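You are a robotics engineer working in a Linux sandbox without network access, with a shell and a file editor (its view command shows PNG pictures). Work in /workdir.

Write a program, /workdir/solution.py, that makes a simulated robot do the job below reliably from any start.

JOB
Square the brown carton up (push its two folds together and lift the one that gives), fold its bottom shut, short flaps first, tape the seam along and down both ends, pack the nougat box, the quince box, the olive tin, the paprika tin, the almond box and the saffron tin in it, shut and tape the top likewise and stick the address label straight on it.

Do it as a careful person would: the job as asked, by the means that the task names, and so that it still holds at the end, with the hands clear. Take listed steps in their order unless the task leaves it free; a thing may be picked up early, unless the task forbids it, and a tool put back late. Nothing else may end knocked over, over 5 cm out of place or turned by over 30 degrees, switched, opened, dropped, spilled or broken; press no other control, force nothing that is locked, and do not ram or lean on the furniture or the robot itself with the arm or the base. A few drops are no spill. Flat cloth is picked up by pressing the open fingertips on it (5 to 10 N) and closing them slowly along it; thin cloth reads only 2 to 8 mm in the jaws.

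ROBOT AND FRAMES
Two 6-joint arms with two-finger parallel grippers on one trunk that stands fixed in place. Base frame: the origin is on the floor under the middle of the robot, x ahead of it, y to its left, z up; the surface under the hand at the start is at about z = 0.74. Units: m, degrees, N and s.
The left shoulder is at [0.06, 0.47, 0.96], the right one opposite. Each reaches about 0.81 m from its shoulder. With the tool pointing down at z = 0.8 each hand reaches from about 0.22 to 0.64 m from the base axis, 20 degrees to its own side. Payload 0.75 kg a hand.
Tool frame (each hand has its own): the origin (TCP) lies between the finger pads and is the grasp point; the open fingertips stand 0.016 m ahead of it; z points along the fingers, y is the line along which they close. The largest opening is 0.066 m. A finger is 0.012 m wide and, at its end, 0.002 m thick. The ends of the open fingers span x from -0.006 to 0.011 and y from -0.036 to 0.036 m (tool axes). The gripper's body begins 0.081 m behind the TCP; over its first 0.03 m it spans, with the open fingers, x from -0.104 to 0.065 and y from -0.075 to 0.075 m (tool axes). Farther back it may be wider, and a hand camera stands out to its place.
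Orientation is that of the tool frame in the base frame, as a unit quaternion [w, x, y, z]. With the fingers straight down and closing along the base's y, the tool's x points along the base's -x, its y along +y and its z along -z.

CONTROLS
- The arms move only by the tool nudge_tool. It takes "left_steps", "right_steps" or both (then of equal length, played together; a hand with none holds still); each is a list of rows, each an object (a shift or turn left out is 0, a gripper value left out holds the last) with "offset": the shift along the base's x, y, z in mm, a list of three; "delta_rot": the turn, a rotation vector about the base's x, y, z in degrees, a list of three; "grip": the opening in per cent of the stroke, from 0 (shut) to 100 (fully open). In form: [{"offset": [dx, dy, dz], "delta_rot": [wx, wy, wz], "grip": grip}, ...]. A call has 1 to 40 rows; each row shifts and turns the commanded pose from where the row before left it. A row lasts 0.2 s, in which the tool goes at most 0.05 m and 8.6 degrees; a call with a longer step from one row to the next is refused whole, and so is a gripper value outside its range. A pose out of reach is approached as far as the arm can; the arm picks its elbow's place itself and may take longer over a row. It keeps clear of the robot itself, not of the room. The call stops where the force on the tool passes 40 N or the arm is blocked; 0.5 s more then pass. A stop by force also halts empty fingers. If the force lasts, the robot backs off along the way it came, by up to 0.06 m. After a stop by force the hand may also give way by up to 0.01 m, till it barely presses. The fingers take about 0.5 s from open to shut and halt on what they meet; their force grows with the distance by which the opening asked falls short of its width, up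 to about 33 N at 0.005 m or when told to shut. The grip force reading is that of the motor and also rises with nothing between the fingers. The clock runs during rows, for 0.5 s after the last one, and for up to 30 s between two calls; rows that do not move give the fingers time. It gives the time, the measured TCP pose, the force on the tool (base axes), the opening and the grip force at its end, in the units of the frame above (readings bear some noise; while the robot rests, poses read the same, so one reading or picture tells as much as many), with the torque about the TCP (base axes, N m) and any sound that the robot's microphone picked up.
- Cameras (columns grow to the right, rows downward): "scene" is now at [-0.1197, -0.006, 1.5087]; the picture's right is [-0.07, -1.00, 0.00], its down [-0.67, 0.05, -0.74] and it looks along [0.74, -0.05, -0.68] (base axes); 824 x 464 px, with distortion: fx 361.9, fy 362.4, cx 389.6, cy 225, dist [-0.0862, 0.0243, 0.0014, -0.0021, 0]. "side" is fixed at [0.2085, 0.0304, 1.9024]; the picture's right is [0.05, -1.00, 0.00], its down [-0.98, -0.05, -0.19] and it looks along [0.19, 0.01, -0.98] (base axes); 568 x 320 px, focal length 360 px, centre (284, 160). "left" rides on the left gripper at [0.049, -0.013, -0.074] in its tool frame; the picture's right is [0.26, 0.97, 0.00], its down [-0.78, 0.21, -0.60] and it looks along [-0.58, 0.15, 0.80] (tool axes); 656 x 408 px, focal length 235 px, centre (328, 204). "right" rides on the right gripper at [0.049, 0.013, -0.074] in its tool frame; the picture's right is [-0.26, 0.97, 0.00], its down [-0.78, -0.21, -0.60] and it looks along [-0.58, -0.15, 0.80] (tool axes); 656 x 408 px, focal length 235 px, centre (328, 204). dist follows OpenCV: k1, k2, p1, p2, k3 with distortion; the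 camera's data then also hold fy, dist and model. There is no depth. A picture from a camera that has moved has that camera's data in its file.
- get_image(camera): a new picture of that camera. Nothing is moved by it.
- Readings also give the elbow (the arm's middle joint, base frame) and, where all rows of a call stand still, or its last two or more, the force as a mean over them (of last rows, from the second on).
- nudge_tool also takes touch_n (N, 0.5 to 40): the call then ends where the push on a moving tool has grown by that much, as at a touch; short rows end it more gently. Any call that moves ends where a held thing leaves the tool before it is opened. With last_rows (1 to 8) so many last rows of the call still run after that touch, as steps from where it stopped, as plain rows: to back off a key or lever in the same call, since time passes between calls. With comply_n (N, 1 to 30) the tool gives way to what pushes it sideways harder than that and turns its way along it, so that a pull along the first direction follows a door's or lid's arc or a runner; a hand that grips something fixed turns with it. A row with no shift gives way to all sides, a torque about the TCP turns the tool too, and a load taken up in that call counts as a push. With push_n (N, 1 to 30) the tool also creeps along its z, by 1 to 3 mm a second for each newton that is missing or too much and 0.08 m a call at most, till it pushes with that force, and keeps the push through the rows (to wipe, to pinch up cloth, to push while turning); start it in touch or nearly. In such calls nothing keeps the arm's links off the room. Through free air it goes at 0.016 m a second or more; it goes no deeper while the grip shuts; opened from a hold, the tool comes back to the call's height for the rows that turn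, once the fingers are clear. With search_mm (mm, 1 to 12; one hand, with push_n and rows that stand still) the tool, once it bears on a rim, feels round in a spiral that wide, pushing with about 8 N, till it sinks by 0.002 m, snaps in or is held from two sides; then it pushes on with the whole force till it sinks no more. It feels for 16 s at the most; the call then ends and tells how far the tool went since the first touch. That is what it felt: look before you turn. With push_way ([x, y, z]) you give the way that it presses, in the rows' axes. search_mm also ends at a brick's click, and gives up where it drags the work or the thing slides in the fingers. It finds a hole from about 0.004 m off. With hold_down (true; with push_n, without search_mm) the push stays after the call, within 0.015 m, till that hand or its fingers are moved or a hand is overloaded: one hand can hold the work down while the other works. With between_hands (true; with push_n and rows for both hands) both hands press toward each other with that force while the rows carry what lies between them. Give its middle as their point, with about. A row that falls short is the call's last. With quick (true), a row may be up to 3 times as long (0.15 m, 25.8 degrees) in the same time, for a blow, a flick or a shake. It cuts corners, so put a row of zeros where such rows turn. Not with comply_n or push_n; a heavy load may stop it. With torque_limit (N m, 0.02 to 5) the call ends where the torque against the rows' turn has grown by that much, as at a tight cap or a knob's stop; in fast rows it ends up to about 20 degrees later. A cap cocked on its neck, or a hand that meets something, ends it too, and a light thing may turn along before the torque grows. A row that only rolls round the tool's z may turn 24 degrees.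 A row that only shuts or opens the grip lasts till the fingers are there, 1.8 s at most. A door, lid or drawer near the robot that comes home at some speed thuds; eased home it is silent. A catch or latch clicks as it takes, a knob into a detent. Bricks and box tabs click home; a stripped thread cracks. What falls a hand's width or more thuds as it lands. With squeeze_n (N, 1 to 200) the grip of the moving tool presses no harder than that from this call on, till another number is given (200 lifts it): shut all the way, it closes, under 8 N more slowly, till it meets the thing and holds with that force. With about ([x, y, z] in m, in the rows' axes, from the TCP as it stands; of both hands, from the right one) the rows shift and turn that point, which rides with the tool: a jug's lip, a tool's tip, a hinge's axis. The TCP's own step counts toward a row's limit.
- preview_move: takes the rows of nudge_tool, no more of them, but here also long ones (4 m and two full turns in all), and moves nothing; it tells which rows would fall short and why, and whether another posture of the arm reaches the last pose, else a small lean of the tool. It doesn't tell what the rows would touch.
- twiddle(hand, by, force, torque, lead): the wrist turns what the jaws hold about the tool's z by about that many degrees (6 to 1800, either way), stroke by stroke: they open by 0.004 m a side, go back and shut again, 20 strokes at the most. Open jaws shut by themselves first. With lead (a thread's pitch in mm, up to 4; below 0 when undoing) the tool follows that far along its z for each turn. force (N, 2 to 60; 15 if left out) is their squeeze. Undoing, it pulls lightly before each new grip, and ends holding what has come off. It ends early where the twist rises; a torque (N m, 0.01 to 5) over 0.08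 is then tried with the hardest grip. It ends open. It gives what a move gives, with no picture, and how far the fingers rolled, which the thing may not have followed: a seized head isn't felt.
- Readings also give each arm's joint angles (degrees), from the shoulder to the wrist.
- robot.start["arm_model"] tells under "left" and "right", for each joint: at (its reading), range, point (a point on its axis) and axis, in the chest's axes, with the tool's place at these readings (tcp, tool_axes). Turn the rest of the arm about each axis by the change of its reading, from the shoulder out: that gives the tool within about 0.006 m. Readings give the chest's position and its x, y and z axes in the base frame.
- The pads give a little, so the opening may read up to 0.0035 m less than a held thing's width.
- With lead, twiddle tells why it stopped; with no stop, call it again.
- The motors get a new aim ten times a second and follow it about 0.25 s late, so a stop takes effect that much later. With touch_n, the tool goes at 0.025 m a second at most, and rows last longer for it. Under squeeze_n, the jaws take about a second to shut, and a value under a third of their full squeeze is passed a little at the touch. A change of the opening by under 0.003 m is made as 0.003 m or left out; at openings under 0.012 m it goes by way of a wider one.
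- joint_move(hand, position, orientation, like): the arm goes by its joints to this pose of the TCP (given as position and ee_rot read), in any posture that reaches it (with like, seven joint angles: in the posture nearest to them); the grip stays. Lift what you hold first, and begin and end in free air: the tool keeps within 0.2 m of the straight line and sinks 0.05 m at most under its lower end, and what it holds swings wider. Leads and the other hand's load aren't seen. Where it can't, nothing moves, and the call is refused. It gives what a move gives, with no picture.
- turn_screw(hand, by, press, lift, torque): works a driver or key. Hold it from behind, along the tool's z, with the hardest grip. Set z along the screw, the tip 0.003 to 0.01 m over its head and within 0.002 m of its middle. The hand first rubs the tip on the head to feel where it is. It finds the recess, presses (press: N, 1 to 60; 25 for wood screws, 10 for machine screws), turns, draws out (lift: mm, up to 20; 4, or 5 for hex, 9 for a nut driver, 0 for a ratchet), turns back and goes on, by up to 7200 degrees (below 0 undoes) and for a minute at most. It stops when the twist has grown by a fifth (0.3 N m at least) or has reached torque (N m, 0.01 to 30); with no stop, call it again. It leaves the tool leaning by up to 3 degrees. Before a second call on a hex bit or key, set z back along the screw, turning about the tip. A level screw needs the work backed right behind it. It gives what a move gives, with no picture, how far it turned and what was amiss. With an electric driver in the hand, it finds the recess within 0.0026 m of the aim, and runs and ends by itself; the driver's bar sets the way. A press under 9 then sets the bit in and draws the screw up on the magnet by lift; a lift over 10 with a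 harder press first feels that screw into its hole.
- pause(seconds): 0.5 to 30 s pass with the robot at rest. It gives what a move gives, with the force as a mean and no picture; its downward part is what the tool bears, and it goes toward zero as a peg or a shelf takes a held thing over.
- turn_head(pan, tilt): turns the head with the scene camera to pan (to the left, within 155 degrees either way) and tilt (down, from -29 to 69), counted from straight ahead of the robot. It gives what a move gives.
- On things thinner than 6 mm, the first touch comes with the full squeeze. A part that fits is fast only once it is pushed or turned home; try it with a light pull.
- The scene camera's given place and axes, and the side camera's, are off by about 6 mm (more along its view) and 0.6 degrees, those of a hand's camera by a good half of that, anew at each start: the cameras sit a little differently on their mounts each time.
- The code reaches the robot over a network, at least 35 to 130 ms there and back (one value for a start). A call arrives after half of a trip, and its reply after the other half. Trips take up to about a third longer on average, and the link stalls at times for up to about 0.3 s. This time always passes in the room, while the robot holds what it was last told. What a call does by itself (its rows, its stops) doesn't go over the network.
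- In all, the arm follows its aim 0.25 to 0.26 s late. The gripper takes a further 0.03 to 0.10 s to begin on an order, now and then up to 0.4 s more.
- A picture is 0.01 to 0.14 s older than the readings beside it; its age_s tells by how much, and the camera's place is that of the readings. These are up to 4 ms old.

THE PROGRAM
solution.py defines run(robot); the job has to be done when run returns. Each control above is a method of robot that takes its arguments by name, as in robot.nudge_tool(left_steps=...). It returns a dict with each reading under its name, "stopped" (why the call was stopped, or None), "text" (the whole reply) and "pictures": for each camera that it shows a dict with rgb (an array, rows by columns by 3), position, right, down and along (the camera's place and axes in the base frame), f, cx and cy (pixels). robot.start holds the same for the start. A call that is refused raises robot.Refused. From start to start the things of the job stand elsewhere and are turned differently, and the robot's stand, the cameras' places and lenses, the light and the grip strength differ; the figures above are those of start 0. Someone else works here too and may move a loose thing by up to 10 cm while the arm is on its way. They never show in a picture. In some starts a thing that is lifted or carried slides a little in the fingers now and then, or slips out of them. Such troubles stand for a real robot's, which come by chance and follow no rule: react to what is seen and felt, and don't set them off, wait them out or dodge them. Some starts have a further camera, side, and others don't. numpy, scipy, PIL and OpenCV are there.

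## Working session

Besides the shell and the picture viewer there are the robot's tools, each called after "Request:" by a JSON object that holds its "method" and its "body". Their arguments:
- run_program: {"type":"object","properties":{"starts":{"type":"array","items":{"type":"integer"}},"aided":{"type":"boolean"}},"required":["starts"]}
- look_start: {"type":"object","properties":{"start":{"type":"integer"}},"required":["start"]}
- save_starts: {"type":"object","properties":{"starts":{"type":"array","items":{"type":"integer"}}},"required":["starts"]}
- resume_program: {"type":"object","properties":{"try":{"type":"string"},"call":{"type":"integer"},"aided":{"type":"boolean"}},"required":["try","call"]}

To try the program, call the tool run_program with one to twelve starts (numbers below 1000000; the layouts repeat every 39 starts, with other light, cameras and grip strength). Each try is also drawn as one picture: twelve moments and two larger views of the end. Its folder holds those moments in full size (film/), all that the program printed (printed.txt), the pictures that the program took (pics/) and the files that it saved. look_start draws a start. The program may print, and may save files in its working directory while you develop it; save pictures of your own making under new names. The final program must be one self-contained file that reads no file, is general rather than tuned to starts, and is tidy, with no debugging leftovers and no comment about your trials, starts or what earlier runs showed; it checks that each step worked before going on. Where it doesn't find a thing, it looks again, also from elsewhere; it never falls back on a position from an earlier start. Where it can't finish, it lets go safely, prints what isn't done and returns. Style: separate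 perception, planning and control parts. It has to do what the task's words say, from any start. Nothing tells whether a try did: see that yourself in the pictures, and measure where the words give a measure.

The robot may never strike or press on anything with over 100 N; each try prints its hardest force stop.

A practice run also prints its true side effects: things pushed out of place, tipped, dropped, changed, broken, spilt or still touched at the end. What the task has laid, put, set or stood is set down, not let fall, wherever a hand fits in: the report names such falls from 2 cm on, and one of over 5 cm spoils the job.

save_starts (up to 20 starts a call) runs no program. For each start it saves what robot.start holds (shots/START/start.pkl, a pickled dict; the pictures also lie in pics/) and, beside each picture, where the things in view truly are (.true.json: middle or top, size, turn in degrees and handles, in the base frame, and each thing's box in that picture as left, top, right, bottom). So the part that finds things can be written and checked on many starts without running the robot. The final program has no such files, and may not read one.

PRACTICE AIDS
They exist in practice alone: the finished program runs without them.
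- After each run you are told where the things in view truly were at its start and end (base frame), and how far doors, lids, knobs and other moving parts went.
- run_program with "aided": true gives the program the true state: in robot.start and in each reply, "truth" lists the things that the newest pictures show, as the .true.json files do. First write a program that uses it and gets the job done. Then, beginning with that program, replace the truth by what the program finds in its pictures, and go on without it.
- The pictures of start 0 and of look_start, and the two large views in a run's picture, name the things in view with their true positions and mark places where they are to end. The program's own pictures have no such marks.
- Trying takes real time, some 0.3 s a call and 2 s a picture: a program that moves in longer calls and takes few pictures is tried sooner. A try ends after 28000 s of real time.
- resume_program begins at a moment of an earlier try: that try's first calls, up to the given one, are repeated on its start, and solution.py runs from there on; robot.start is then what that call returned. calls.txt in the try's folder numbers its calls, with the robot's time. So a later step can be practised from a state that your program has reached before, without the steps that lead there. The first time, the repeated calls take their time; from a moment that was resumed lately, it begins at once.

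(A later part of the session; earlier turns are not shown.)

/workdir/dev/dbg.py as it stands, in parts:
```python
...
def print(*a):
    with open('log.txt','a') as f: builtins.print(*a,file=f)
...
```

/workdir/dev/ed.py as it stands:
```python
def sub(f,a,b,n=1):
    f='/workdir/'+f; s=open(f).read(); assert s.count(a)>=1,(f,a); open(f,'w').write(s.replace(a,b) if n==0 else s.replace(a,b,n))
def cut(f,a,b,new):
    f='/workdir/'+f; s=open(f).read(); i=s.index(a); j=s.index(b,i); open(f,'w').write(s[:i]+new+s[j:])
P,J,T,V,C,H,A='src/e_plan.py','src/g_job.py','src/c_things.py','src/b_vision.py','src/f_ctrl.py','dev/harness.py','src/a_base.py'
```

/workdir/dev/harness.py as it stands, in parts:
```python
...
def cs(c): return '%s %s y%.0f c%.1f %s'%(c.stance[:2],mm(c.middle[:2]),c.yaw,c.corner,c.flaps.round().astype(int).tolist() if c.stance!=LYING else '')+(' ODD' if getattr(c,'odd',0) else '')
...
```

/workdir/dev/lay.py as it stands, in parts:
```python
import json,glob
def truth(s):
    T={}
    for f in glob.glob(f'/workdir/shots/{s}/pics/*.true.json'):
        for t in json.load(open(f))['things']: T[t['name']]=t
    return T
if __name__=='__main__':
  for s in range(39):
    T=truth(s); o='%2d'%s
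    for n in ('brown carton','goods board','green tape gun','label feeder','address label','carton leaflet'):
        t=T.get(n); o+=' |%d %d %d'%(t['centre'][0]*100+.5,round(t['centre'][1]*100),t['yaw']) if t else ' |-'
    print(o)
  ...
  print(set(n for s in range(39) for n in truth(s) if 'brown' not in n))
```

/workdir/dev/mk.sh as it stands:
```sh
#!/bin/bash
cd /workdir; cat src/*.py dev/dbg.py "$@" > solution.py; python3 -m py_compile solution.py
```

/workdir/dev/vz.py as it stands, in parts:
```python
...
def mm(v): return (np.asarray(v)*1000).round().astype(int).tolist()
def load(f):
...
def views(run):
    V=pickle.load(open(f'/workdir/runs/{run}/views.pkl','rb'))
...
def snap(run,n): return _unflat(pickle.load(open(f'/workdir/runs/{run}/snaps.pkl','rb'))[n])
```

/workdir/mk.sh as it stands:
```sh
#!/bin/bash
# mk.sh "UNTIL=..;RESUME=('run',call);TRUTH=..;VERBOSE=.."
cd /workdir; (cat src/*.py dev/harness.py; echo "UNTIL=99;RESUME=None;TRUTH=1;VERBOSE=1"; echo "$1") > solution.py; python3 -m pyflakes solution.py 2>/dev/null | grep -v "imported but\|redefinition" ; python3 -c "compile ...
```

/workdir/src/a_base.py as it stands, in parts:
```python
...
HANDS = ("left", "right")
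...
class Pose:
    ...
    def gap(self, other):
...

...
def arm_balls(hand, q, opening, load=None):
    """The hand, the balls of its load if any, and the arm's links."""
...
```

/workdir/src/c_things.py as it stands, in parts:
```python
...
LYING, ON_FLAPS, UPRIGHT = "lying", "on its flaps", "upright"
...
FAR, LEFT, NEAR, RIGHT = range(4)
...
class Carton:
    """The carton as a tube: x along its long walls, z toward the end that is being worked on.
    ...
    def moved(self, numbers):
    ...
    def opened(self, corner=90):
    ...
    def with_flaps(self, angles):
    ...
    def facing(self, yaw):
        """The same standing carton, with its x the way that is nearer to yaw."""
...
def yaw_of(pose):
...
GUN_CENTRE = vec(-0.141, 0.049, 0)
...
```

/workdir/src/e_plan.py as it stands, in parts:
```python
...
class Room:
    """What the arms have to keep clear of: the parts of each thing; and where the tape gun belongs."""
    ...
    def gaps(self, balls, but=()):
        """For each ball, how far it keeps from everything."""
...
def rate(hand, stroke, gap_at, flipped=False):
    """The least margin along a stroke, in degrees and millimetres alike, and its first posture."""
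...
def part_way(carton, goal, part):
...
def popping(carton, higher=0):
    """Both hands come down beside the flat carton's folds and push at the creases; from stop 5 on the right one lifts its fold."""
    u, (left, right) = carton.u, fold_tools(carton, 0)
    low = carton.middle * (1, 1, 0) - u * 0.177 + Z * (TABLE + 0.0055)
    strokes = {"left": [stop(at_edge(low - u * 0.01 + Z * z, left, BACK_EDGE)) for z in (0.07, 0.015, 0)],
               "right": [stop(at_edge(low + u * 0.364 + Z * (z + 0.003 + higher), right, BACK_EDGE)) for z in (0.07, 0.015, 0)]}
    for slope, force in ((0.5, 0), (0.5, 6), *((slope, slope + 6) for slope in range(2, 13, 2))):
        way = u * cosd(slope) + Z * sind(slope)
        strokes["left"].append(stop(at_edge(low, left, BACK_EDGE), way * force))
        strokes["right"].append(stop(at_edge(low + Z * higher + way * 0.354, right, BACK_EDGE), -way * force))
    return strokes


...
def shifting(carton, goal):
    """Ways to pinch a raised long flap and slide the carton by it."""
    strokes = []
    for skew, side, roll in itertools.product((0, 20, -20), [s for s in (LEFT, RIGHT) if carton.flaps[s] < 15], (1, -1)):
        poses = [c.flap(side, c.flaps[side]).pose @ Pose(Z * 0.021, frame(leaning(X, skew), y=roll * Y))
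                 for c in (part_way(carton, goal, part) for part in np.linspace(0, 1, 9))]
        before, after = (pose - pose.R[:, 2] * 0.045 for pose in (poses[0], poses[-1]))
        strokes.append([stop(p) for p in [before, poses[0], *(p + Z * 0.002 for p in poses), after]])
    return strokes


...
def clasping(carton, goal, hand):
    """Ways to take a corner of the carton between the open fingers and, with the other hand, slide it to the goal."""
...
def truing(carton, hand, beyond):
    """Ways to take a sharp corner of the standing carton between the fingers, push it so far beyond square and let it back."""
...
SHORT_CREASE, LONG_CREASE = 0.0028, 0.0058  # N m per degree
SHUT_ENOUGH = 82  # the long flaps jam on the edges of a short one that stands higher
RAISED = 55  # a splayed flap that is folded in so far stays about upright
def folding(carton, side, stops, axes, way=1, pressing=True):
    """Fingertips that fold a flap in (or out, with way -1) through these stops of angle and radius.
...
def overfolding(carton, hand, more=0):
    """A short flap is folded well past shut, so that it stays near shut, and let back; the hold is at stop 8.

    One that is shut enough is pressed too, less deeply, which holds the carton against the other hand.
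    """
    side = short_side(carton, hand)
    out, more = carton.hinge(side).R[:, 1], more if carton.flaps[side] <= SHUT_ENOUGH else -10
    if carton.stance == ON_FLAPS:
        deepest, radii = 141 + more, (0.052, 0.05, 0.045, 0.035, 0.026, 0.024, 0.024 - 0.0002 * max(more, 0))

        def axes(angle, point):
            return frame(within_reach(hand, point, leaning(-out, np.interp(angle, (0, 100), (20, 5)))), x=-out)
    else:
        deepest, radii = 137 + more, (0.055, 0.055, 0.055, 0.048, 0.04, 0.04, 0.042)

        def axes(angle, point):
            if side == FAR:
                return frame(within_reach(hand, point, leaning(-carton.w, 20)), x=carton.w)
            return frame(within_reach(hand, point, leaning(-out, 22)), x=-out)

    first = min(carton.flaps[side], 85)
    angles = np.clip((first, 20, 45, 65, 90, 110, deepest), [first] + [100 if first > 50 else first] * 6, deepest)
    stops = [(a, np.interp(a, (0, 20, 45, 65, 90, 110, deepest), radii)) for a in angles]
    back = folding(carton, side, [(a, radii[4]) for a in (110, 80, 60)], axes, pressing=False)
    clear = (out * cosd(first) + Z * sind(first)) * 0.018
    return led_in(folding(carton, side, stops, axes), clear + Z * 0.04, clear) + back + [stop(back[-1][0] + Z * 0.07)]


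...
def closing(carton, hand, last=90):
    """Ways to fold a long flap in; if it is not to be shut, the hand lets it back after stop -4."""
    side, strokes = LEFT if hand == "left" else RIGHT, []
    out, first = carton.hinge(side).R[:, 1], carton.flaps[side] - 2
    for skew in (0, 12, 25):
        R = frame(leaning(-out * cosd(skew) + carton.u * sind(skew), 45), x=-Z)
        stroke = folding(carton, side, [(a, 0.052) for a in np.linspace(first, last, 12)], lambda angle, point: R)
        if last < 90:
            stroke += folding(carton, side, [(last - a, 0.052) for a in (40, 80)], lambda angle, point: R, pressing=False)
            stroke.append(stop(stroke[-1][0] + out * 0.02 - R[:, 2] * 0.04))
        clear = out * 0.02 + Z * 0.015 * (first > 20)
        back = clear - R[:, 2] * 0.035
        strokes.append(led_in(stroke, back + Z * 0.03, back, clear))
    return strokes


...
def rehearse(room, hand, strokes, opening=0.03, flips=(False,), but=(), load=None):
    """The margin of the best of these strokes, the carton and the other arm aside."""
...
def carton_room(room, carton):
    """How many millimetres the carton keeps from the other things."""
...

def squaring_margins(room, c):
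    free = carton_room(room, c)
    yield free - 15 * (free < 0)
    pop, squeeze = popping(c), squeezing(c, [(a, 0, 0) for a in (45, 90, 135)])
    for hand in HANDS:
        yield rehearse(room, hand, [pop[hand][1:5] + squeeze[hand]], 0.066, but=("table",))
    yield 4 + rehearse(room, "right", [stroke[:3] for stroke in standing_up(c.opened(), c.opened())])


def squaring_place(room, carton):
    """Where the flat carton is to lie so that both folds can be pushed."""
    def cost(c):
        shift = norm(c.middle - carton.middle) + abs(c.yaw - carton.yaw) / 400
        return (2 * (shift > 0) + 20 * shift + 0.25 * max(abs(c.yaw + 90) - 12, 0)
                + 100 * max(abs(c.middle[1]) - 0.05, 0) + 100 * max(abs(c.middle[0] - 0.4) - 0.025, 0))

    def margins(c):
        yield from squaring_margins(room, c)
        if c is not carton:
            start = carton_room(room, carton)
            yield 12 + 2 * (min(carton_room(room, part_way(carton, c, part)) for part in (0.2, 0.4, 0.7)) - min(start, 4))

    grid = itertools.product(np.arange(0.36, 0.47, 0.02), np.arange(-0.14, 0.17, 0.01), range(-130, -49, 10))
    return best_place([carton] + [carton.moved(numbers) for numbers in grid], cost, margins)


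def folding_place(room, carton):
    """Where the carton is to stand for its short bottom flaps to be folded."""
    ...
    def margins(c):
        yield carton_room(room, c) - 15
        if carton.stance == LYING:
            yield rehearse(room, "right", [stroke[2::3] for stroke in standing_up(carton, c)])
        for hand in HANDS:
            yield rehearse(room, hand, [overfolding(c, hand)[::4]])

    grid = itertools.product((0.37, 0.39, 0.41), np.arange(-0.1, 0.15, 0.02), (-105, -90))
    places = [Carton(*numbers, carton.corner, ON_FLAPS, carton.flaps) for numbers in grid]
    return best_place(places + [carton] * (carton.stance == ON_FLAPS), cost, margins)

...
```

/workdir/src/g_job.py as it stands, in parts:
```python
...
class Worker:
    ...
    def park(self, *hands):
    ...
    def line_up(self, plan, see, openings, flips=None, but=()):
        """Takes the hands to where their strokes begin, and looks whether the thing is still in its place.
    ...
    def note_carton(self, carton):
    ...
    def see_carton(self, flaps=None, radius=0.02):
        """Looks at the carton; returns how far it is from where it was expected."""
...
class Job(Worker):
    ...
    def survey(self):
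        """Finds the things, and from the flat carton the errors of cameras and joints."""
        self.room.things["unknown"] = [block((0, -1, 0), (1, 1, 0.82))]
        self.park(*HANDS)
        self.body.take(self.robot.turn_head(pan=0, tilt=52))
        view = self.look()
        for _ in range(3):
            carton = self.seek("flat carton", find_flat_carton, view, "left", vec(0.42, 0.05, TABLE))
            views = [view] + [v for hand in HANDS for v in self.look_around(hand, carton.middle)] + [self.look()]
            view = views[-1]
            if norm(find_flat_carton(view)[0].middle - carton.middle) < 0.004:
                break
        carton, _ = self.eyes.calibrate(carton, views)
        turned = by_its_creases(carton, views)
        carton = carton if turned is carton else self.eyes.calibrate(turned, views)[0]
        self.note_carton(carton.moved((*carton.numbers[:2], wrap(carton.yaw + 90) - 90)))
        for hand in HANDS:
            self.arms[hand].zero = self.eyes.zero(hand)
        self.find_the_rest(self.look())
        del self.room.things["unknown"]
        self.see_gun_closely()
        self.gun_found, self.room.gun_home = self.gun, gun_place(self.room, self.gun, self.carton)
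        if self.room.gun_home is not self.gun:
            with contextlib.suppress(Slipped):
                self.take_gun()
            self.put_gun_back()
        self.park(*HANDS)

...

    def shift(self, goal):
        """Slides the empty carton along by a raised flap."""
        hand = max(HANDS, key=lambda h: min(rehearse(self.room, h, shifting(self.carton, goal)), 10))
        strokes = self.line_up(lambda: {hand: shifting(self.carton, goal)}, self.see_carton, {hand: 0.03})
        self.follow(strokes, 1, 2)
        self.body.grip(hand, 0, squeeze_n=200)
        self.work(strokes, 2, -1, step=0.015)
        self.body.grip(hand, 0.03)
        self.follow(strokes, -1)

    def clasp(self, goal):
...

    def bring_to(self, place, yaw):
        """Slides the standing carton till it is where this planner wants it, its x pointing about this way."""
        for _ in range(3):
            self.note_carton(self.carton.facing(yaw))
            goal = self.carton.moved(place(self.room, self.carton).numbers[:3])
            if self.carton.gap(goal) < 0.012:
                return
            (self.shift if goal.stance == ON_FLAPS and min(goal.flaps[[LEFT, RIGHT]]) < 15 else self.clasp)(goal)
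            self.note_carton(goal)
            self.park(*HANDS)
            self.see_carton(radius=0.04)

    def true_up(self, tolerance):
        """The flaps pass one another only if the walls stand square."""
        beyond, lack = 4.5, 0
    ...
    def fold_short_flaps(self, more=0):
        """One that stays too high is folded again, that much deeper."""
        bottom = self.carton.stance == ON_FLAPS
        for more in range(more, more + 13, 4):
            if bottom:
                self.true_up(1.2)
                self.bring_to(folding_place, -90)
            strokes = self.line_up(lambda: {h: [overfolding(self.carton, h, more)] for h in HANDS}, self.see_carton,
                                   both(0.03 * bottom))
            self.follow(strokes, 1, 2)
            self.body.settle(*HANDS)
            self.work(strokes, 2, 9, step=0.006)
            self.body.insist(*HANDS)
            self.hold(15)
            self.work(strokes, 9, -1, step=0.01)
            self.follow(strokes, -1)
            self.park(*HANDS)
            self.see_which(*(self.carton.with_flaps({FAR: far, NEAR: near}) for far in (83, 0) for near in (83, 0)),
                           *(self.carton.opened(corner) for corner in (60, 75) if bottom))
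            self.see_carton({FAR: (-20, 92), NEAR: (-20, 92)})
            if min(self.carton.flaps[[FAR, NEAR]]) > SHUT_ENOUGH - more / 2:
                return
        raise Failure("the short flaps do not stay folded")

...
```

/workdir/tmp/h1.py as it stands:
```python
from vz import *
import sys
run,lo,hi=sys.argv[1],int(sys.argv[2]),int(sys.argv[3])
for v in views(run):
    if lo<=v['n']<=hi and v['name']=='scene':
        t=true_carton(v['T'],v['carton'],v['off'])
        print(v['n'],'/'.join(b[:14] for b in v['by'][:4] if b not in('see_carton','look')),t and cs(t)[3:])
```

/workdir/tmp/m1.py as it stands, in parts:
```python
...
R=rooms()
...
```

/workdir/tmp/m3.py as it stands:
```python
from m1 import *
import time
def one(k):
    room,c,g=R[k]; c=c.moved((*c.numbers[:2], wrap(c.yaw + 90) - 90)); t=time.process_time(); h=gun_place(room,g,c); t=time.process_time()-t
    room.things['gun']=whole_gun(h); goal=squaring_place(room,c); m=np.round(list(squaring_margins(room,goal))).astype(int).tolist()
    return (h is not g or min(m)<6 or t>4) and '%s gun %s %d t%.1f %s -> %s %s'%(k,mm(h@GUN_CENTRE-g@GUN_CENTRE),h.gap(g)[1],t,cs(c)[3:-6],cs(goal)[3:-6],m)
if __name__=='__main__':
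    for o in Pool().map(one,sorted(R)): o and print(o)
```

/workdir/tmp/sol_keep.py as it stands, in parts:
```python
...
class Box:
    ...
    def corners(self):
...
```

```bash
cd /workdir && export PYTHONPATH=dev:tmp:$PYTHONPATH OMP_NUM_THREADS=1 && python tmp/h1.py 107_start152 150 190; cat > tmp/n2.py <<'E'
from vz import *
s=snap('107_start152',167); room=s['room']; c=s['carton']; print(cs(c), mm(s['gun']@GUN_CENTRE),yaw_of(s['gun']))
V=views('107_start152'); c=V[-1]['carton']; print(cs(c)); print(cs(folding_place(room,c)))
for co in (87,93):
  for st in truing(c.opened(co),'right',4.5):
    for fl in (0,1):
        out=[]
        for name in room.things:
            if name in('carton','table'): continue
            r=Room({name:room.things[name]})
            m=rate('right',st,lambda P:r.gaps(np.concatenate([arm_balls('right',q,.046) for q in P])).min(),fl)[0]; out.append((round(m),name))
        print(co,fl,sorted(out)[:3])
E
python tmp/n2.py; grep -n "def arm_balls" -A8 src/a_base.py; grep -n "def rooms" -A22 dev/vz.py
```

```text
151 pop_open/pop_open/square_up/run [387, 113] y-98 c41.6 
158 see_lying_cart/see_lying_cart/square_up/run [387, 111] y-99 c92.0 
160 line_up/stand_up [387, 111] y-99 c92.0 
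167 see_which/see_which/stand_up/run [390, 48] y-89 c80.5 [0, -1, 0, 0]
172 line_up/true_up [390, 48] y-89 c80.5 [0, 1, 0, 0]
183 see_which/see_which/true_up/fold_short_fla [391, 45] y-87 c88.3 [0, 3, 0, 0]
188 line_up/true_up [391, 46] y-87 c88.3 [0, 1, 0, 0]
on [391, 48] y-90 c82.5 [0, 1, 2, 0] [424, -167, 769] 10.269318080122643
on [395, 42] y-84 c87.9 [1, 6, 2, -1]
on [395, 42] y-84 c87.9 [1, 6, 2, -1]
87 0 [(-99, 'almond box'), (-99, 'board'), (-99, 'feeder')]
87 1 [(-99, 'almond box'), (-99, 'board'), (-99, 'feeder')]
87 0 [(-8, 'almond box'), (-8, 'board'), (-8, 'feeder')]
87 1 [(-8, 'almond box'), (-8, 'board'), (-8, 'feeder')]
87 0 [(-5, 'almond box'), (-5, 'board'), (-5, 'feeder')]
87 1 [(-5, 'almond box'), (-5, 'board'), (-5, 'feeder')]
93 0 [(10, 'almond box'), (10, 'board'), (10, 'feeder')]
93 1 [(34, 'almond box'), (34, 'board'), (34, 'feeder')]
93 0 [(16, 'almond box'), (16, 'board'), (16, 'feeder')]
93 1 [(16, 'almond box'), (16, 'board'), (16, 'feeder')]
93 0 [(4, 'almond box'), (4, 'board'), (4, 'feeder')]
93 1 [(4, 'almond box'), (4, 'board'), (4, 'feeder')]
207:def arm_balls(hand, q, opening, load=None):
208-    """The hand, the balls of its load if any, and the arm's links."""
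209-    tool, elbow, wrist, _ = arm_chain(hand, q)
210-    balls = hand_balls(round(opening, 3)) if load is None else np.r_[hand_balls(round(opening, 3)), load]
211-    links = np.r_[np.linspace(wrist, elbow, 8), np.linspace(elbow, SHOULDER[hand], 7)[1:]]
212-    return np.r_[np.c_[tool @ balls[:, :3], balls[:, 3]], np.c_[links, np.full(len(links), 0.045)]]
40:def rooms():
41-    o={}
42-    for s,(th,n,g) in pickle.load(open('/workdir/tmp/rooms.pkl','rb')).items():
43-        r=Room(); r.things|={k:[Box(Pose(p,R),h) if t=='Box' else Cylinder(Pose(p,R),h[0],h[2]) for t,p,R,h in P] for k,P in th.items() if k not in('table','platform')}; r.gun_home=Pose(**g); o[s]=(r,Carton(*n,LYING),Pose(**g))
44-    return o
45-exec(open('/workdir/dev/harness.py').read().split('class Spy')[0].replace("def log(","def _log("))
46-def views(run):
47-    V=pickle.load(open(f'/workdir/runs/{run}/views.pkl','rb'))
48-    for v in V: v.update(_unflat({k:v[k] for k in('pose','tools','carton','gun','label','goods','grip')}))
49-    return V
50-def mkview(v):
51-    w=View(v['name'],dict(v['pic'],rgb=cv2.imdecode(v['pic']['rgb'],1))); w.pose=v['pose']; w.hide(v['balls']); return w
52-def snap(run,n): return _unflat(pickle.load(open(f'/workdir/runs/{run}/snaps.pkl','rb'))[n])
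```

```bash
cd /workdir && export PYTHONPATH=dev:tmp:$PYTHONPATH OMP_NUM_THREADS=1 && python - <<'E'
from ed import *
sub(P,'''            yield rehearse(room, hand, [overfolding(c, hand)[::4]])

    grid = itertools.product((0.37''','''            yield rehearse(room, hand, [overfolding(c, hand)[::4]])
        for hand, corner in zip(HANDS, (93, 87)):
            yield rehearse(room, hand, [stroke[:3] for stroke in truing(c.opened(corner), hand, 6)], 0.046, (False, True), ("table",)) + 4

    grid = itertools.product((0.37''')
sub(P,'''SHUT_ENOUGH = 82  # the long flaps jam on the edges of a short one that stands higher''','''SHUT_ENOUGH = {ON_FLAPS: 84.5, UPRIGHT: 82}  # the long flaps jam on the edges of a short one that stands higher''')
sub(P,'<= SHUT_ENOUGH else','<= SHUT_ENOUGH[carton.stance] else')
sub(J,'> SHUT_ENOUGH - more / 2','> SHUT_ENOUGH[self.carton.stance] - more / 2')
sub(P,'''        stroke = folding(carton, side, [(a, 0.052) for a in np.linspace(first, last, 12)], lambda angle, point: R)
''','''        stroke = folding(carton, side, [(a, 0.052) for a in np.linspace(first, last, 12)], lambda angle, point: R)
        drift = carton.u * 0.00017 * skew  # a finger that is set askew would drag its wall along
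        stroke = [(pose - drift * min(i / 4, 1), push) for i, (pose, push) in enumerate(stroke)]
''')
E
python tmp/n1.py; cat > tmp/n3.py <<'E'
from m1 import *
room,c,g=R[5]; room.gun_home=g
def one(n):
    c=Carton(*n,89,ON_FLAPS,(87,35,87,0))
    if carton_room(room,c)<0: return None
    o=[]
    for goal in (c.moved((.355,-.06,33)),c.facing(-90).moved((.39,0,-90))):
        cc=c.facing(goal.yaw)
        o+=[round(max(rehearse(room,h,shifting(cc,goal)) for h in HANDS)),round(min(rehearse(room,h,clasping(cc,goal,h),.048,(False,True),('table',)) for h in HANDS))]
    return '%s %d %s'%(mm(n[:2]),n[2],o)
if __name__=='__main__':
    print('; '.join(o for o in Pool().map(one,list(itertools.product((.29,.33,.37,.42),(-.12,-.04,.04,.1),(10,35,60)))) if o))
E
python tmp/n3.py
```

```text
[290, -120] 10 [15, 12, -9, -99]; [290, -120] 60 [34, 19, -9, -99]; [290, -40] 10 [15, 17, -9, -99]; [290, -40] 60 [31, 25, -9, -99]; [290, 40] 10 [15, 20, -9, -99]; [290, 40] 60 [40, 18, -9, -99]; [330, -120] 10 [15, 17, -9, -99]; [330, -120] 35 [34, 29, -9, -99]; [330, -120] 60 [34, 18, -9, -99]; [330, -40] 10 [15, 18, -9, -99]; [330, -40] 35 [15, 31, -9, -99]; [330, -40] 60 [20, 25, -9, -99]; [330, 40] 10 [15, 23, -9, -99]; [330, 40] 60 [32, 17, -9, -99]; [370, -120] 10 [15, 16, -9, -99]; [370, -120] 35 [34, 32, -9, -99]; [370, -120] 60 [33, 17, -9, -99]; [370, -40] 10 [15, 20, -9, -99]; [370, -40] 35 [22, 32, -9, -99]; [370, -40] 60 [44, 20, -9, -99]; [370, 40] 10 [20, 22, -9, -99]; [370, 40] 35 [20, 32, -9, -99]; [370, 100] 10 [9, 18, -9, -99]; [420, -120] 35 [29, 28, -9, -99]; [420, -120] 60 [44, 16, -9, -99]; [420, -40] 35 [44, 32, -9, -99]; [420, -40] 60 [31, 24, -9, -99]; [420, 40] 10 [20, 15, -9, -99]; [420, 40] 35 [18, 32, -9, -99]; [420, 40] 60 [-2, 26, -9, -99]; [420, 100] 10 [-99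, 16, -99, -99]; [420, 100] 35 [-99, 32, -99, -99]
```

```bash
cd /workdir && export PYTHONPATH=dev:tmp:$PYTHONPATH OMP_NUM_THREADS=1 && cat > tmp/m10.py <<'E'
from vz import *
import pickle
for run in ('107_start158','108_start119'):
    k=sorted(pickle.load(open(f'runs/{run}/snaps.pkl','rb')))[1]; s=snap(run,k); room,c=s['room'],s['carton']
    print(run,cs(c),'gun',mm(s['gun_found']@GUN_CENTRE),round(yaw_of(s['gun_found'])),mm(s['gun']@GUN_CENTRE),round(yaw_of(s['gun'])))
    for n,p in room.things.items():
        if n in('board','feeder'): print(n,[mm(q.corners().min(0))+mm(q.corners().max(0)) for q in p])
    out=[]
    for nn in itertools.product(np.arange(0.34, 0.5, 0.02), np.arange(-0.1, 0.0, 0.01), range(-120, -59, 10)):
        cc=c.moved(nn); m=[]
        for x in squaring_margins(room,cc):
            m.append(round(x))
            if x<-5: break
        if len(m)==4: out.append((min(m),mm(nn[:2]),nn[2],m))
    for o in sorted(out,reverse=True)[:5]: print(o)
    goal=squaring_place(room,c); print('goal',cs(goal),np.round(list(squaring_margins(room,goal))))
E
python tmp/m10.py; grep "POP\|!" runs/108_start119/log.txt | cut -c1-150 | head -4; grep -n "GUN_BALLS =" -B12 -A6 src/c_things.py
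```

```text
107_start158 ly [408, -54] y-89 c1.7  gun [362, -286, 769] -12 [365, -312, 769] -10
board [[228, 138, 740, 439, 446, 750]]
feeder [[290, -538, 816, 386, -469, 816], [320, -563, 740, 440, -434, 814]]
goal ly [400, -40] y-90 c1.7  [ 6. -8. -3. 24.]
108_start119 ly [408, -55] y-89 c1.8  gun [362, -286, 769] -12 [370, -319, 769] -14
board [[229, 138, 740, 442, 446, 750]]
feeder [[288, -537, 816, 384, -468, 816], [318, -562, 740, 438, -434, 814]]
(4, [480, -70], -80, [5, 10, 4, 22])
(3, [480, -60], -80, [15, 3, 8, 24])
(0, [480, -40], -90, [3, 7, 0, 44])
(-1, [340, -70], -100, [7, 3, -1, -1])
(-5, [340, -60], -110, [1, -5, 0, -1])
goal ly [460, -60] y-80 c1.8  [10.  3. -7. 27.]
  POP False ly [465, -32] y-79 c2.1  -> ly [462, -24] y-79 c2.0  ODD -167/15 171/6; -164/11 170/19; -164/11 169/34; -164/11 168/45; -164/11 166/58; -1
  POP False ly [463, -30] y-79 c2.2  -> ly [465, -27] y-80 c2.0  ODD -167/5 176/6; -168/5 174/18; -168/5 173/32; -168/5 171/44; -169/5 169/58; -169/6 
  POP False ly [463, -32] y-80 c2.1  -> ly [466, -29] y-80 c2.0  ODD -168/5 176/6; -170/5 172/20; -170/5 171/33; -170/6 170/45; -170/5 168/58; -169/5 
  POP False ly [465, -34] y-80 c1.8  -> ly [466, -29] y-81 c2.0  ODD -166/5 179/5; -170/5 172/21; -170/5 171/32; -170/5 169/44; -169/6 168/57; -170/5 
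245-def find_board(view):
246-    model = lying_box(BOARD, TABLE)
247-    wares = np.max([goods_tint(name, view) for name in GOODS if GOODS[name][1]], axis=0)
248-    likeness = np.maximum(pale_wood(view), 0.8 * wares)
249-    place, score = match(view, likeness, model, vec(0.48, 0.38, TABLE), 0.25, range(0, 180, 5), 0.005)
250-    place, _ = fit(model, place, (0.01, 0.01, 5), [view], pale_wood, (5, 3))
251-    return model(place), 2 * score
252-
253-
254-ROLLER = 0.012
255-GUN_HEIGHT = TABLE + 0.029
256-GUN_CENTRE = vec(-0.141, 0.049, 0)
257:GUN_BALLS = np.array([(0, 0, 0, 0.027), (-0.041, 0.015, 0, 0.034), (-0.105, 0.058, 0, 0.06), (-0.161, 0.032, 0, 0.035)]
258-                     + [(x, 0.032, 0, 0.019) for x in (-0.21, -0.245, -0.28)])
259-
260-
261-def gun_parts(pose):
262-    """The hub, handle and roll of the tape gun: its origin is in the roller, x to the nose, y to the roll."""
263-    def at(*place):
```

```bash
cd /workdir && export PYTHONPATH=dev:tmp:$PYTHONPATH OMP_NUM_THREADS=1 && python - <<'E'
from ed import *
sub(P,'low - u * 0.01 + Z * z, left','low - u * 0.008 + Z * z, left'); sub(P,'low + u * 0.364 + Z','low + u * 0.362 + Z')
sub(P,'''        yield rehearse(room, hand, [pop[hand][1:5] + squeeze[hand]], 0.066, but=("table",))
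''','''        free = rehearse(room, hand, [pop[hand][1:5] + squeeze[hand]], 0.066, but=("table",))
        yield free - 10 * (free < 1)
''')
sub(P,'np.arange(0.36, 0.47, 0.02), np.arange(-0.14, 0.17, 0.01)','np.arange(0.36, 0.49, 0.02), np.arange(-0.14, 0.17, 0.01)')
sub(P,'''def squaring_margins(''','''def sliding(room, carton, goal):
    """Which hands are to slide the standing carton, one by a flap or both by its corners, and how far at one go."""
    options = []
    for stage in (goal, carton.moved((*goal.numbers[:2], carton.yaw)), part_way(carton, goal, 0.5)):
        if carton.gap(stage) > 0.01:
            options.append(max(((min(rehearse(room, h, shifting(carton, stage)), 10), (h,), stage) for h in HANDS), key=lambda o: o[0]))
            options.append((min(rehearse(room, h, clasping(carton, stage, h), 0.048, (False, True), ("table",)) for h in HANDS), HANDS, stage))
        for margin, hands, stage in options:
            if margin > -12:
                return hands, stage
    return max(options, key=lambda o: o[0])[1:]


def squaring_margins(''')
sub(P,'''[s for s in (LEFT, RIGHT) if carton.flaps[s] < 15], (1, -1)):''','''sides, (1, -1)):''')
sub(P,'''    """Ways to pinch a raised long flap and slide the carton by it."""
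    strokes = []
''','''    """Ways to pinch a raised long flap and slide the empty carton by it."""
    strokes, sides = [], [side for side in (LEFT, RIGHT) if carton.flaps[side] < 15 and carton.stance == ON_FLAPS]
''')
cut(J,'    def shift(','        strokes = self.line_up(lambda: {hand: shifting','''    def shift(self, hand, goal):
''')
cut(J,'    def bring_to(','            self.park(*HANDS)\n            self.see_carton(radius=0.04)\n\n    def true_up','''    def bring_to(self, place, yaw):
        """Slides the standing carton till it is where this planner wants it, its x pointing about this way."""
        for _ in range(4):
            self.note_carton(self.carton.facing(yaw))
            goal = self.carton.moved(place(self.room, self.carton).numbers[:3])
            if self.carton.gap(goal) < 0.012:
                return
            hands, goal = sliding(self.room, self.carton, goal)
            if hands == HANDS:
                self.clasp(goal)
            else:
                self.shift(hands[0], goal)
            self.note_carton(goal)
''')
E
grep -n "^HANDS" src/a_base.py; python tmp/m10.py | grep goal; python tmp/m3.py; cat > tmp/n4.py <<'E'
from vz import *
s=snap('107_start161',134); room=s['room']; c=views('107_start161')[-1]['carton']; c=c.moved((.305,.007,56,88)).with_flaps({1:35,3:-2})
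for place,yaw in ((folding_place,-90),(taping_station,33)):
    cc=c.facing(yaw)
    for _ in range(4):
        goal=cc.moved(place(room,cc).numbers[:3])
        if cc.gap(goal)<.012: break
        h,st=sliding(room,cc,goal); print(cs(cc),h,cs(st)); cc=st
E
python tmp/n4.py
```

```text
15:HANDS = ("left", "right")
goal ly [480, -30] y-90 c1.7  [-17.   5.   4.  43.]
goal ly [480, -60] y-80 c1.8  [15.  4.  9. 24.]
2 gun [0, -33, 0] 0 t42.3 [414, -62] y-89 -> [480, -50] y-90 [5, 3, 5, 45]
5 gun [0, 0, 0] 0 t0.9 [408, -61] y-105 -> [400, -40] y-110 [8, 17, 5, 23]
8 gun [0, 0, 0] 0 t3.6 [435, 28] y-9 -> [360, 0] y-90 [45, 17, 18, 5]
15 gun [0, -25, 0] 20 t7.2 [413, 108] y-70 -> [380, 90] y-100 [10, 28, 14, 12]
16 gun [0, -15, 0] 7 t1.4 [439, 66] y-104 -> [400, 60] y-80 [54, 13, 10, 28]
35 gun [0, -33, 0] 20 t7.8 [377, 136] y-76 -> [380, 90] y-100 [17, 28, 12, 12]
36 gun [0, 0, 0] 0 t2.8 [432, -108] y-87 -> [360, -80] y-80 [6, 4, 5, 16]
on [305, 7] y-124 c88.0 [87, -2, 87, 35] ('right',) on [390, 0] y-124 c88.0 [87, -2, 87, 35]
on [390, 0] y-124 c88.0 [87, -2, 87, 35] ('right',) on [390, 0] y-107 c88.0 [87, -2, 87, 35]
on [390, 0] y-107 c88.0 [87, -2, 87, 35] ('right',) on [390, 0] y-98 c88.0 [87, -2, 87, 35]
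on [305, 7] y56 c88.0 [87, 35, 87, -2] ('right',) on [355, -60] y33 c88.0 [87, 35, 87, -2]
```

```bash
cd /workdir && ./mk.sh "UNTIL=10;RESUME=None;TRUTH=0;VERBOSE=0"
```

```text
(no output)
```

Request:
{"method": "run_program", "body": {"starts": [158,161,166,167,168,170,171,173,174,175,177,152], "aided": true}}

```text
start 158: the program ran to its end; ended at 1512 s after 732 calls; force stops 2, the hardest at 48 N; side effects: none; picture: runs/109_start158/film.png
truly, at the start (base frame, m): brown carton middle [0.413, 0.015, 0.742], turned -89.0 degrees; nougat box middle [0.337, 0.191, 0.762], turned 178.0 degrees; brown carton inside top [0.371, 0.014, 0.814], turned -89.0 degrees; quince box middle [0.393, 0.269, 0.767], turned 178.0 degrees; olive tin middle [0.289, 0.273, 0.765], turned 178.0 degrees; paprika tin middle [0.406, 0.348, 0.77], turned 178.0 degrees; almond box middle [0.292, 0.353, 0.768], turned 178.0 degrees; saffron tin middle [0.352, 0.415, 0.762], turned 178.0 degrees; address label middle [0.346, -0.504, 0.815], turned -83.0 degrees; goods board middle [0.341, 0.291, 0.745], turned 178.0 degrees; brown carton back bottom flap middle [0.332, -0.127, 0.751], turned to 0.0 degrees (shut 90.0, open 0.0); brown carton front bottom flap middle [0.329, 0.013, 0.742], turned to -0.0 degrees (shut 90.0, open 0.0); brown carton left bottom flap middle [0.333, 0.048, 0.748], turned to 0.0 degrees (shut 90.0, open 0.0); brown carton back wall middle [0.416, -0.125, 0.751], turned to 178.0 degrees (shut 90.0, open 0.0); brown carton left wall middle [0.412, 0.05, 0.748], turned to 2.0 degrees (shut 90.0, open 0.0); brown carton back top flap middle [0.5, -0.123, 0.751], turned to 0.0 degrees (shut 90.0, open 0.0)
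truly, at the end (base frame, m): brown carton middle [0.549, -0.259, 0.79], turned -21.0 degrees; nougat box middle [0.577, -0.349, 0.759], turned -111.0 degrees; brown carton inside top [0.523, -0.325, 0.748], turned -21.0 degrees; quince box middle [0.518, -0.355, 0.76], turned -122.0 degrees; olive tin middle [0.476, -0.283, 0.762], turned 65.0 degrees; paprika tin middle [0.538, -0.286, 0.763], turned -111.0 degrees; almond box middle [0.512, -0.348, 0.795], turned -110.0 degrees; saffron tin middle [0.537, -0.287, 0.795], turned -110.0 degrees; address label middle [0.346, -0.504, 0.815], turned -83.0 degrees; brown carton back top flap middle [0.501, -0.385, 0.873], turned to 13.7 degrees (shut 90.0, open 0.0); label feeder middle [0.383, -0.499, 0.777], turned -83.0 degrees; green tape gun middle [0.341, -0.28, 0.828], turned -3.0 degrees; brown carton left top flap middle [0.457, -0.3, 0.835], turned to 88.8 degrees (shut 90.0, open 0.0); brown carton back wall middle [0.498, -0.393, 0.79], turned to 90.4 degrees (shut 90.0, open 0.0); brown carton left wall middle [0.424, -0.287, 0.79], turned to 89.6 degrees (shut 90.0, open 0.0); brown carton front top flap middle [0.536, -0.291, 0.847], turned to 75.8 degrees (shut 90.0, open 0.0)
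truly, parts that move: brown carton back bottom flap turns from 90 (shut) to 0 (open) degrees: 0 at the start, -8.4 to 90.5 on the way, 90 at the end; brown carton front bottom flap turns from 90 (shut) to 0 (open) degrees: -0 at the start, -3 to 90.5 on the way, 90 at the end; brown carton left bottom flap turns from 90 (shut) to 0 (open) degrees: 0 at the start, -0.5 to 140.3 on the way, 89.7 at the end; brown carton back wall turns from 90 (shut) to 0 (open) degrees: 178 at the start, 45 to 178 on the way, 90.4 at the end; brown carton left wall turns from 90 (shut) to 0 (open) degrees: 2 at the start, 2 to 135 on the way, 89.6 at the end; brown carton back top flap turns from 90 (shut) to 0 (open) degrees: 0 at the start, -124 to 90.9 on the way, 13.7 at the end; brown carton left top flap turns from 90 (shut) to 0 (open) degrees: 0 at the start, -1.3 to 139.5 on the way, 88.8 at the end; brown carton front top flap turns from 90 (shut) to 0 (open) degrees: -0 at the start, -124.4 to 90.8 on the way, 75.8 at the end

start 161: the program ran to its end; ended at 421 s after 199 calls; force stops 0; side effects: none; picture: runs/109_start161/film.png
truly, at the start (base frame, m): brown carton middle [0.439, 0.016, 0.742], turned -106.0 degrees; nougat box middle [0.361, 0.262, 0.762], turned 131.0 degrees; brown carton inside top [0.399, 0.028, 0.813], turned -106.0 degrees; quince box middle [0.455, 0.275, 0.767], turned 131.0 degrees; olive tin middle [0.387, 0.354, 0.765], turned 131.0 degrees; paprika tin middle [0.522, 0.321, 0.77], turned 131.0 degrees; almond box middle [0.447, 0.406, 0.768], turned 131.0 degrees; saffron tin middle [0.533, 0.406, 0.762], turned 131.0 degrees; address label middle [0.38, -0.476, 0.815], turned -87.0 degrees; goods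 board middle [0.436, 0.328, 0.745], turned 131.0 degrees; brown carton back bottom flap middle [0.32, -0.095, 0.751], turned to 0.0 degrees (shut 90.0, open 0.0); brown carton front bottom flap middle [0.359, 0.039, 0.742], turned to 0.0 degrees (shut 90.0, open 0.0); brown carton left bottom flap middle [0.372, 0.072, 0.748], turned to 0.0 degrees (shut 90.0, open 0.0); brown carton back wall middle [0.401, -0.118, 0.751], turned to 178.0 degrees (shut 90.0, open 0.0); brown carton left wall middle [0.449, 0.05, 0.748], turned to 2.0 degrees (shut 90.0, open 0.0); brown carton back top flap middle [0.481, -0.141, 0.751], turned to 0.0 degrees (shut 90.0, open 0.0)
truly, at the end (base frame, m): brown carton middle [0.289, -0.071, 0.859], turned -80.0 degrees; nougat box middle [0.361, 0.262, 0.762], turned 131.0 degrees; brown carton inside top [0.36, -0.059, 0.901], turned -80.0 degrees; quince box middle [0.455, 0.276, 0.767], turned 131.0 degrees; olive tin middle [0.387, 0.354, 0.765], turned 131.0 degrees; paprika tin middle [0.522, 0.321, 0.77], turned 131.0 degrees; almond box middle [0.447, 0.407, 0.768], turned 131.0 degrees; saffron tin middle [0.533, 0.406, 0.762], turned 131.0 degrees; address label middle [0.38, -0.476, 0.815], turned -87.0 degrees; label feeder middle [0.418, -0.475, 0.777], turned -87.0 degrees; green tape gun middle [0.412, -0.306, 0.769], turned -5.0 degrees; goods board middle [0.436, 0.328, 0.745], turned 131.0 degrees; brown carton right wall middle [0.379, -0.165, 0.859], turned to 89.1 degrees (shut 90.0, open 0.0); brown carton right bottom flap middle [0.373, -0.13, 0.907], turned to 84.2 degrees (shut 90.0, open 0.0); brown carton right top flap middle [0.378, -0.165, 0.779], turned to -0.0 degrees (shut 90.0, open 0.0); brown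 carton front bottom flap middle [0.31, -0.068, 0.936], turned to 37.0 degrees (shut 90.0, open 0.0)
truly, parts that move: brown carton back bottom flap turns from 90 (shut) to 0 (open) degrees: 0 at the start, -10.2 to 6.4 on the way, -1.4 at the end; brown carton front bottom flap turns from 90 (shut) to 0 (open) degrees: 0 at the start, -2.8 to 77.9 on the way, 37 at the end; brown carton left bottom flap turns from 90 (shut) to 0 (open) degrees: 0 at the start, 0 to 143.5 on the way, 86.5 at the end; brown carton back wall turns from 90 (shut) to 0 (open) degrees: 178 at the start, 45 to 178 on the way, 90.9 at the end; brown carton left wall turns from 90 (shut) to 0 (open) degrees: 2 at the start, 2 to 135 on the way, 89.1 at the end; brown carton back top flap turns from 90 (shut) to 0 (open) degrees: 0 at the start, -1.4 to 2.3 on the way, 0.8 at the end; brown carton left top flap turns from 90 (shut) to 0 (open) degrees: 0 at the start, 0 to 0 on the way, -0 at the end; brown carton front top flap turns from 90 (shut) to 0 (open) degrees: 0 at the start, -0.5 to 0.3 on the way, 0.2 at the end

start 166: the program ran to its end; ended at 1080 s after 526 calls; force stops 0; side effects: none; picture: runs/109_start166/film.png
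truly, at the start (base frame, m): nougat box middle [0.507, 0.211, 0.762], turned -171.0 degrees; brown carton inside top [0.434, 0.011, 0.813], turned -95.0 degrees; quince box middle [0.545, 0.298, 0.767], turned -171.0 degrees; olive tin middle [0.443, 0.281, 0.765], turned -171.0 degrees; paprika tin middle [0.542, 0.379, 0.77], turned -171.0 degrees; almond box middle [0.43, 0.36, 0.768], turned -171.0 degrees; saffron tin middle [0.475, 0.432, 0.762], turned -171.0 degrees; address label middle [0.488, -0.485, 0.815], turned -115.0 degrees; brown carton back bottom flap middle [0.38, -0.125, 0.751], turned to 0.0 degrees (shut 90.0, open 0.0); brown carton front bottom flap middle [0.392, 0.015, 0.742], turned to 0.0 degrees (shut 90.0, open 0.0); brown carton left bottom flap middle [0.399, 0.049, 0.748], turned to 0.0 degrees (shut 90.0, open 0.0); goods board middle [0.491, 0.309, 0.745], turned -171.0 degrees; brown carton back wall middle [0.463, -0.132, 0.751], turned to 178.0 degrees (shut 90.0, open 0.0); brown carton left wall middle [0.479, 0.042, 0.748], turned to 2.0 degrees (shut 90.0, open 0.0); brown carton back top flap middle [0.547, -0.14, 0.751], turned to 0.0 degrees (shut 90.0, open 0.0); green tape gun middle [0.448, -0.307, 0.769], turned 5.0 degrees
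truly, at the end (base frame, m): brown carton middle [0.333, 0.028, 0.79], turned 33.0 degrees; nougat box middle [0.422, -0.003, 0.759], turned -59.0 degrees; brown carton inside top [0.372, -0.032, 0.748], turned 33.0 degrees; quince box middle [0.395, -0.056, 0.76], turned -71.0 degrees; paprika tin middle [0.354, 0.002, 0.763], turned -58.0 degrees; almond box middle [0.388, -0.055, 0.795], turned 122.0 degrees; saffron tin middle [0.355, -0.001, 0.795], turned -58.0 degrees; address label middle [0.397, -0.059, 0.841], turned -57.0 degrees; label feeder middle [0.522, -0.501, 0.777], turned -115.0 degrees; green tape gun middle [0.455, -0.302, 0.769], turned 4.0 degrees; goods board middle [0.491, 0.309, 0.745], turned -171.0 degrees
truly, parts that move: brown carton back bottom flap turns from 90 (shut) to 0 (open) degrees: 0 at the start, -8.9 to 90.4 on the way, 90 at the end; brown carton front bottom flap turns from 90 (shut) to 0 (open) degrees: 0 at the start, -2.3 to 90.3 on the way, 90 at the end; brown carton left bottom flap turns from 90 (shut) to 0 (open) degrees: 0 at the start, 0 to 139.9 on the way, 89.7 at the end; brown carton back wall turns from 90 (shut) to 0 (open) degrees: 178 at the start, 45 to 178 on the way, 90.8 at the end; brown carton left wall turns from 90 (shut) to 0 (open) degrees: 2 at the start, 2 to 135 on the way, 89.2 at the end; brown carton back top flap turns from 90 (shut) to 0 (open) degrees: 0 at the start, -126 to 90.6 on the way, 90.4 at the end; brown carton left top flap turns from 90 (shut) to 0 (open) degrees: 0 at the start, -1.4 to 139.5 on the way, 91.3 at the end; brown carton front top flap turns from 90 (shut) to 0 (open) degrees: 0 at the start, -124.5 to 90.5 on the way, 90.4 at the end

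start 167: the program ran to its end; ended at 1075 s after 531 calls; force stops 0; side effects: none; picture: runs/109_start167/film.png
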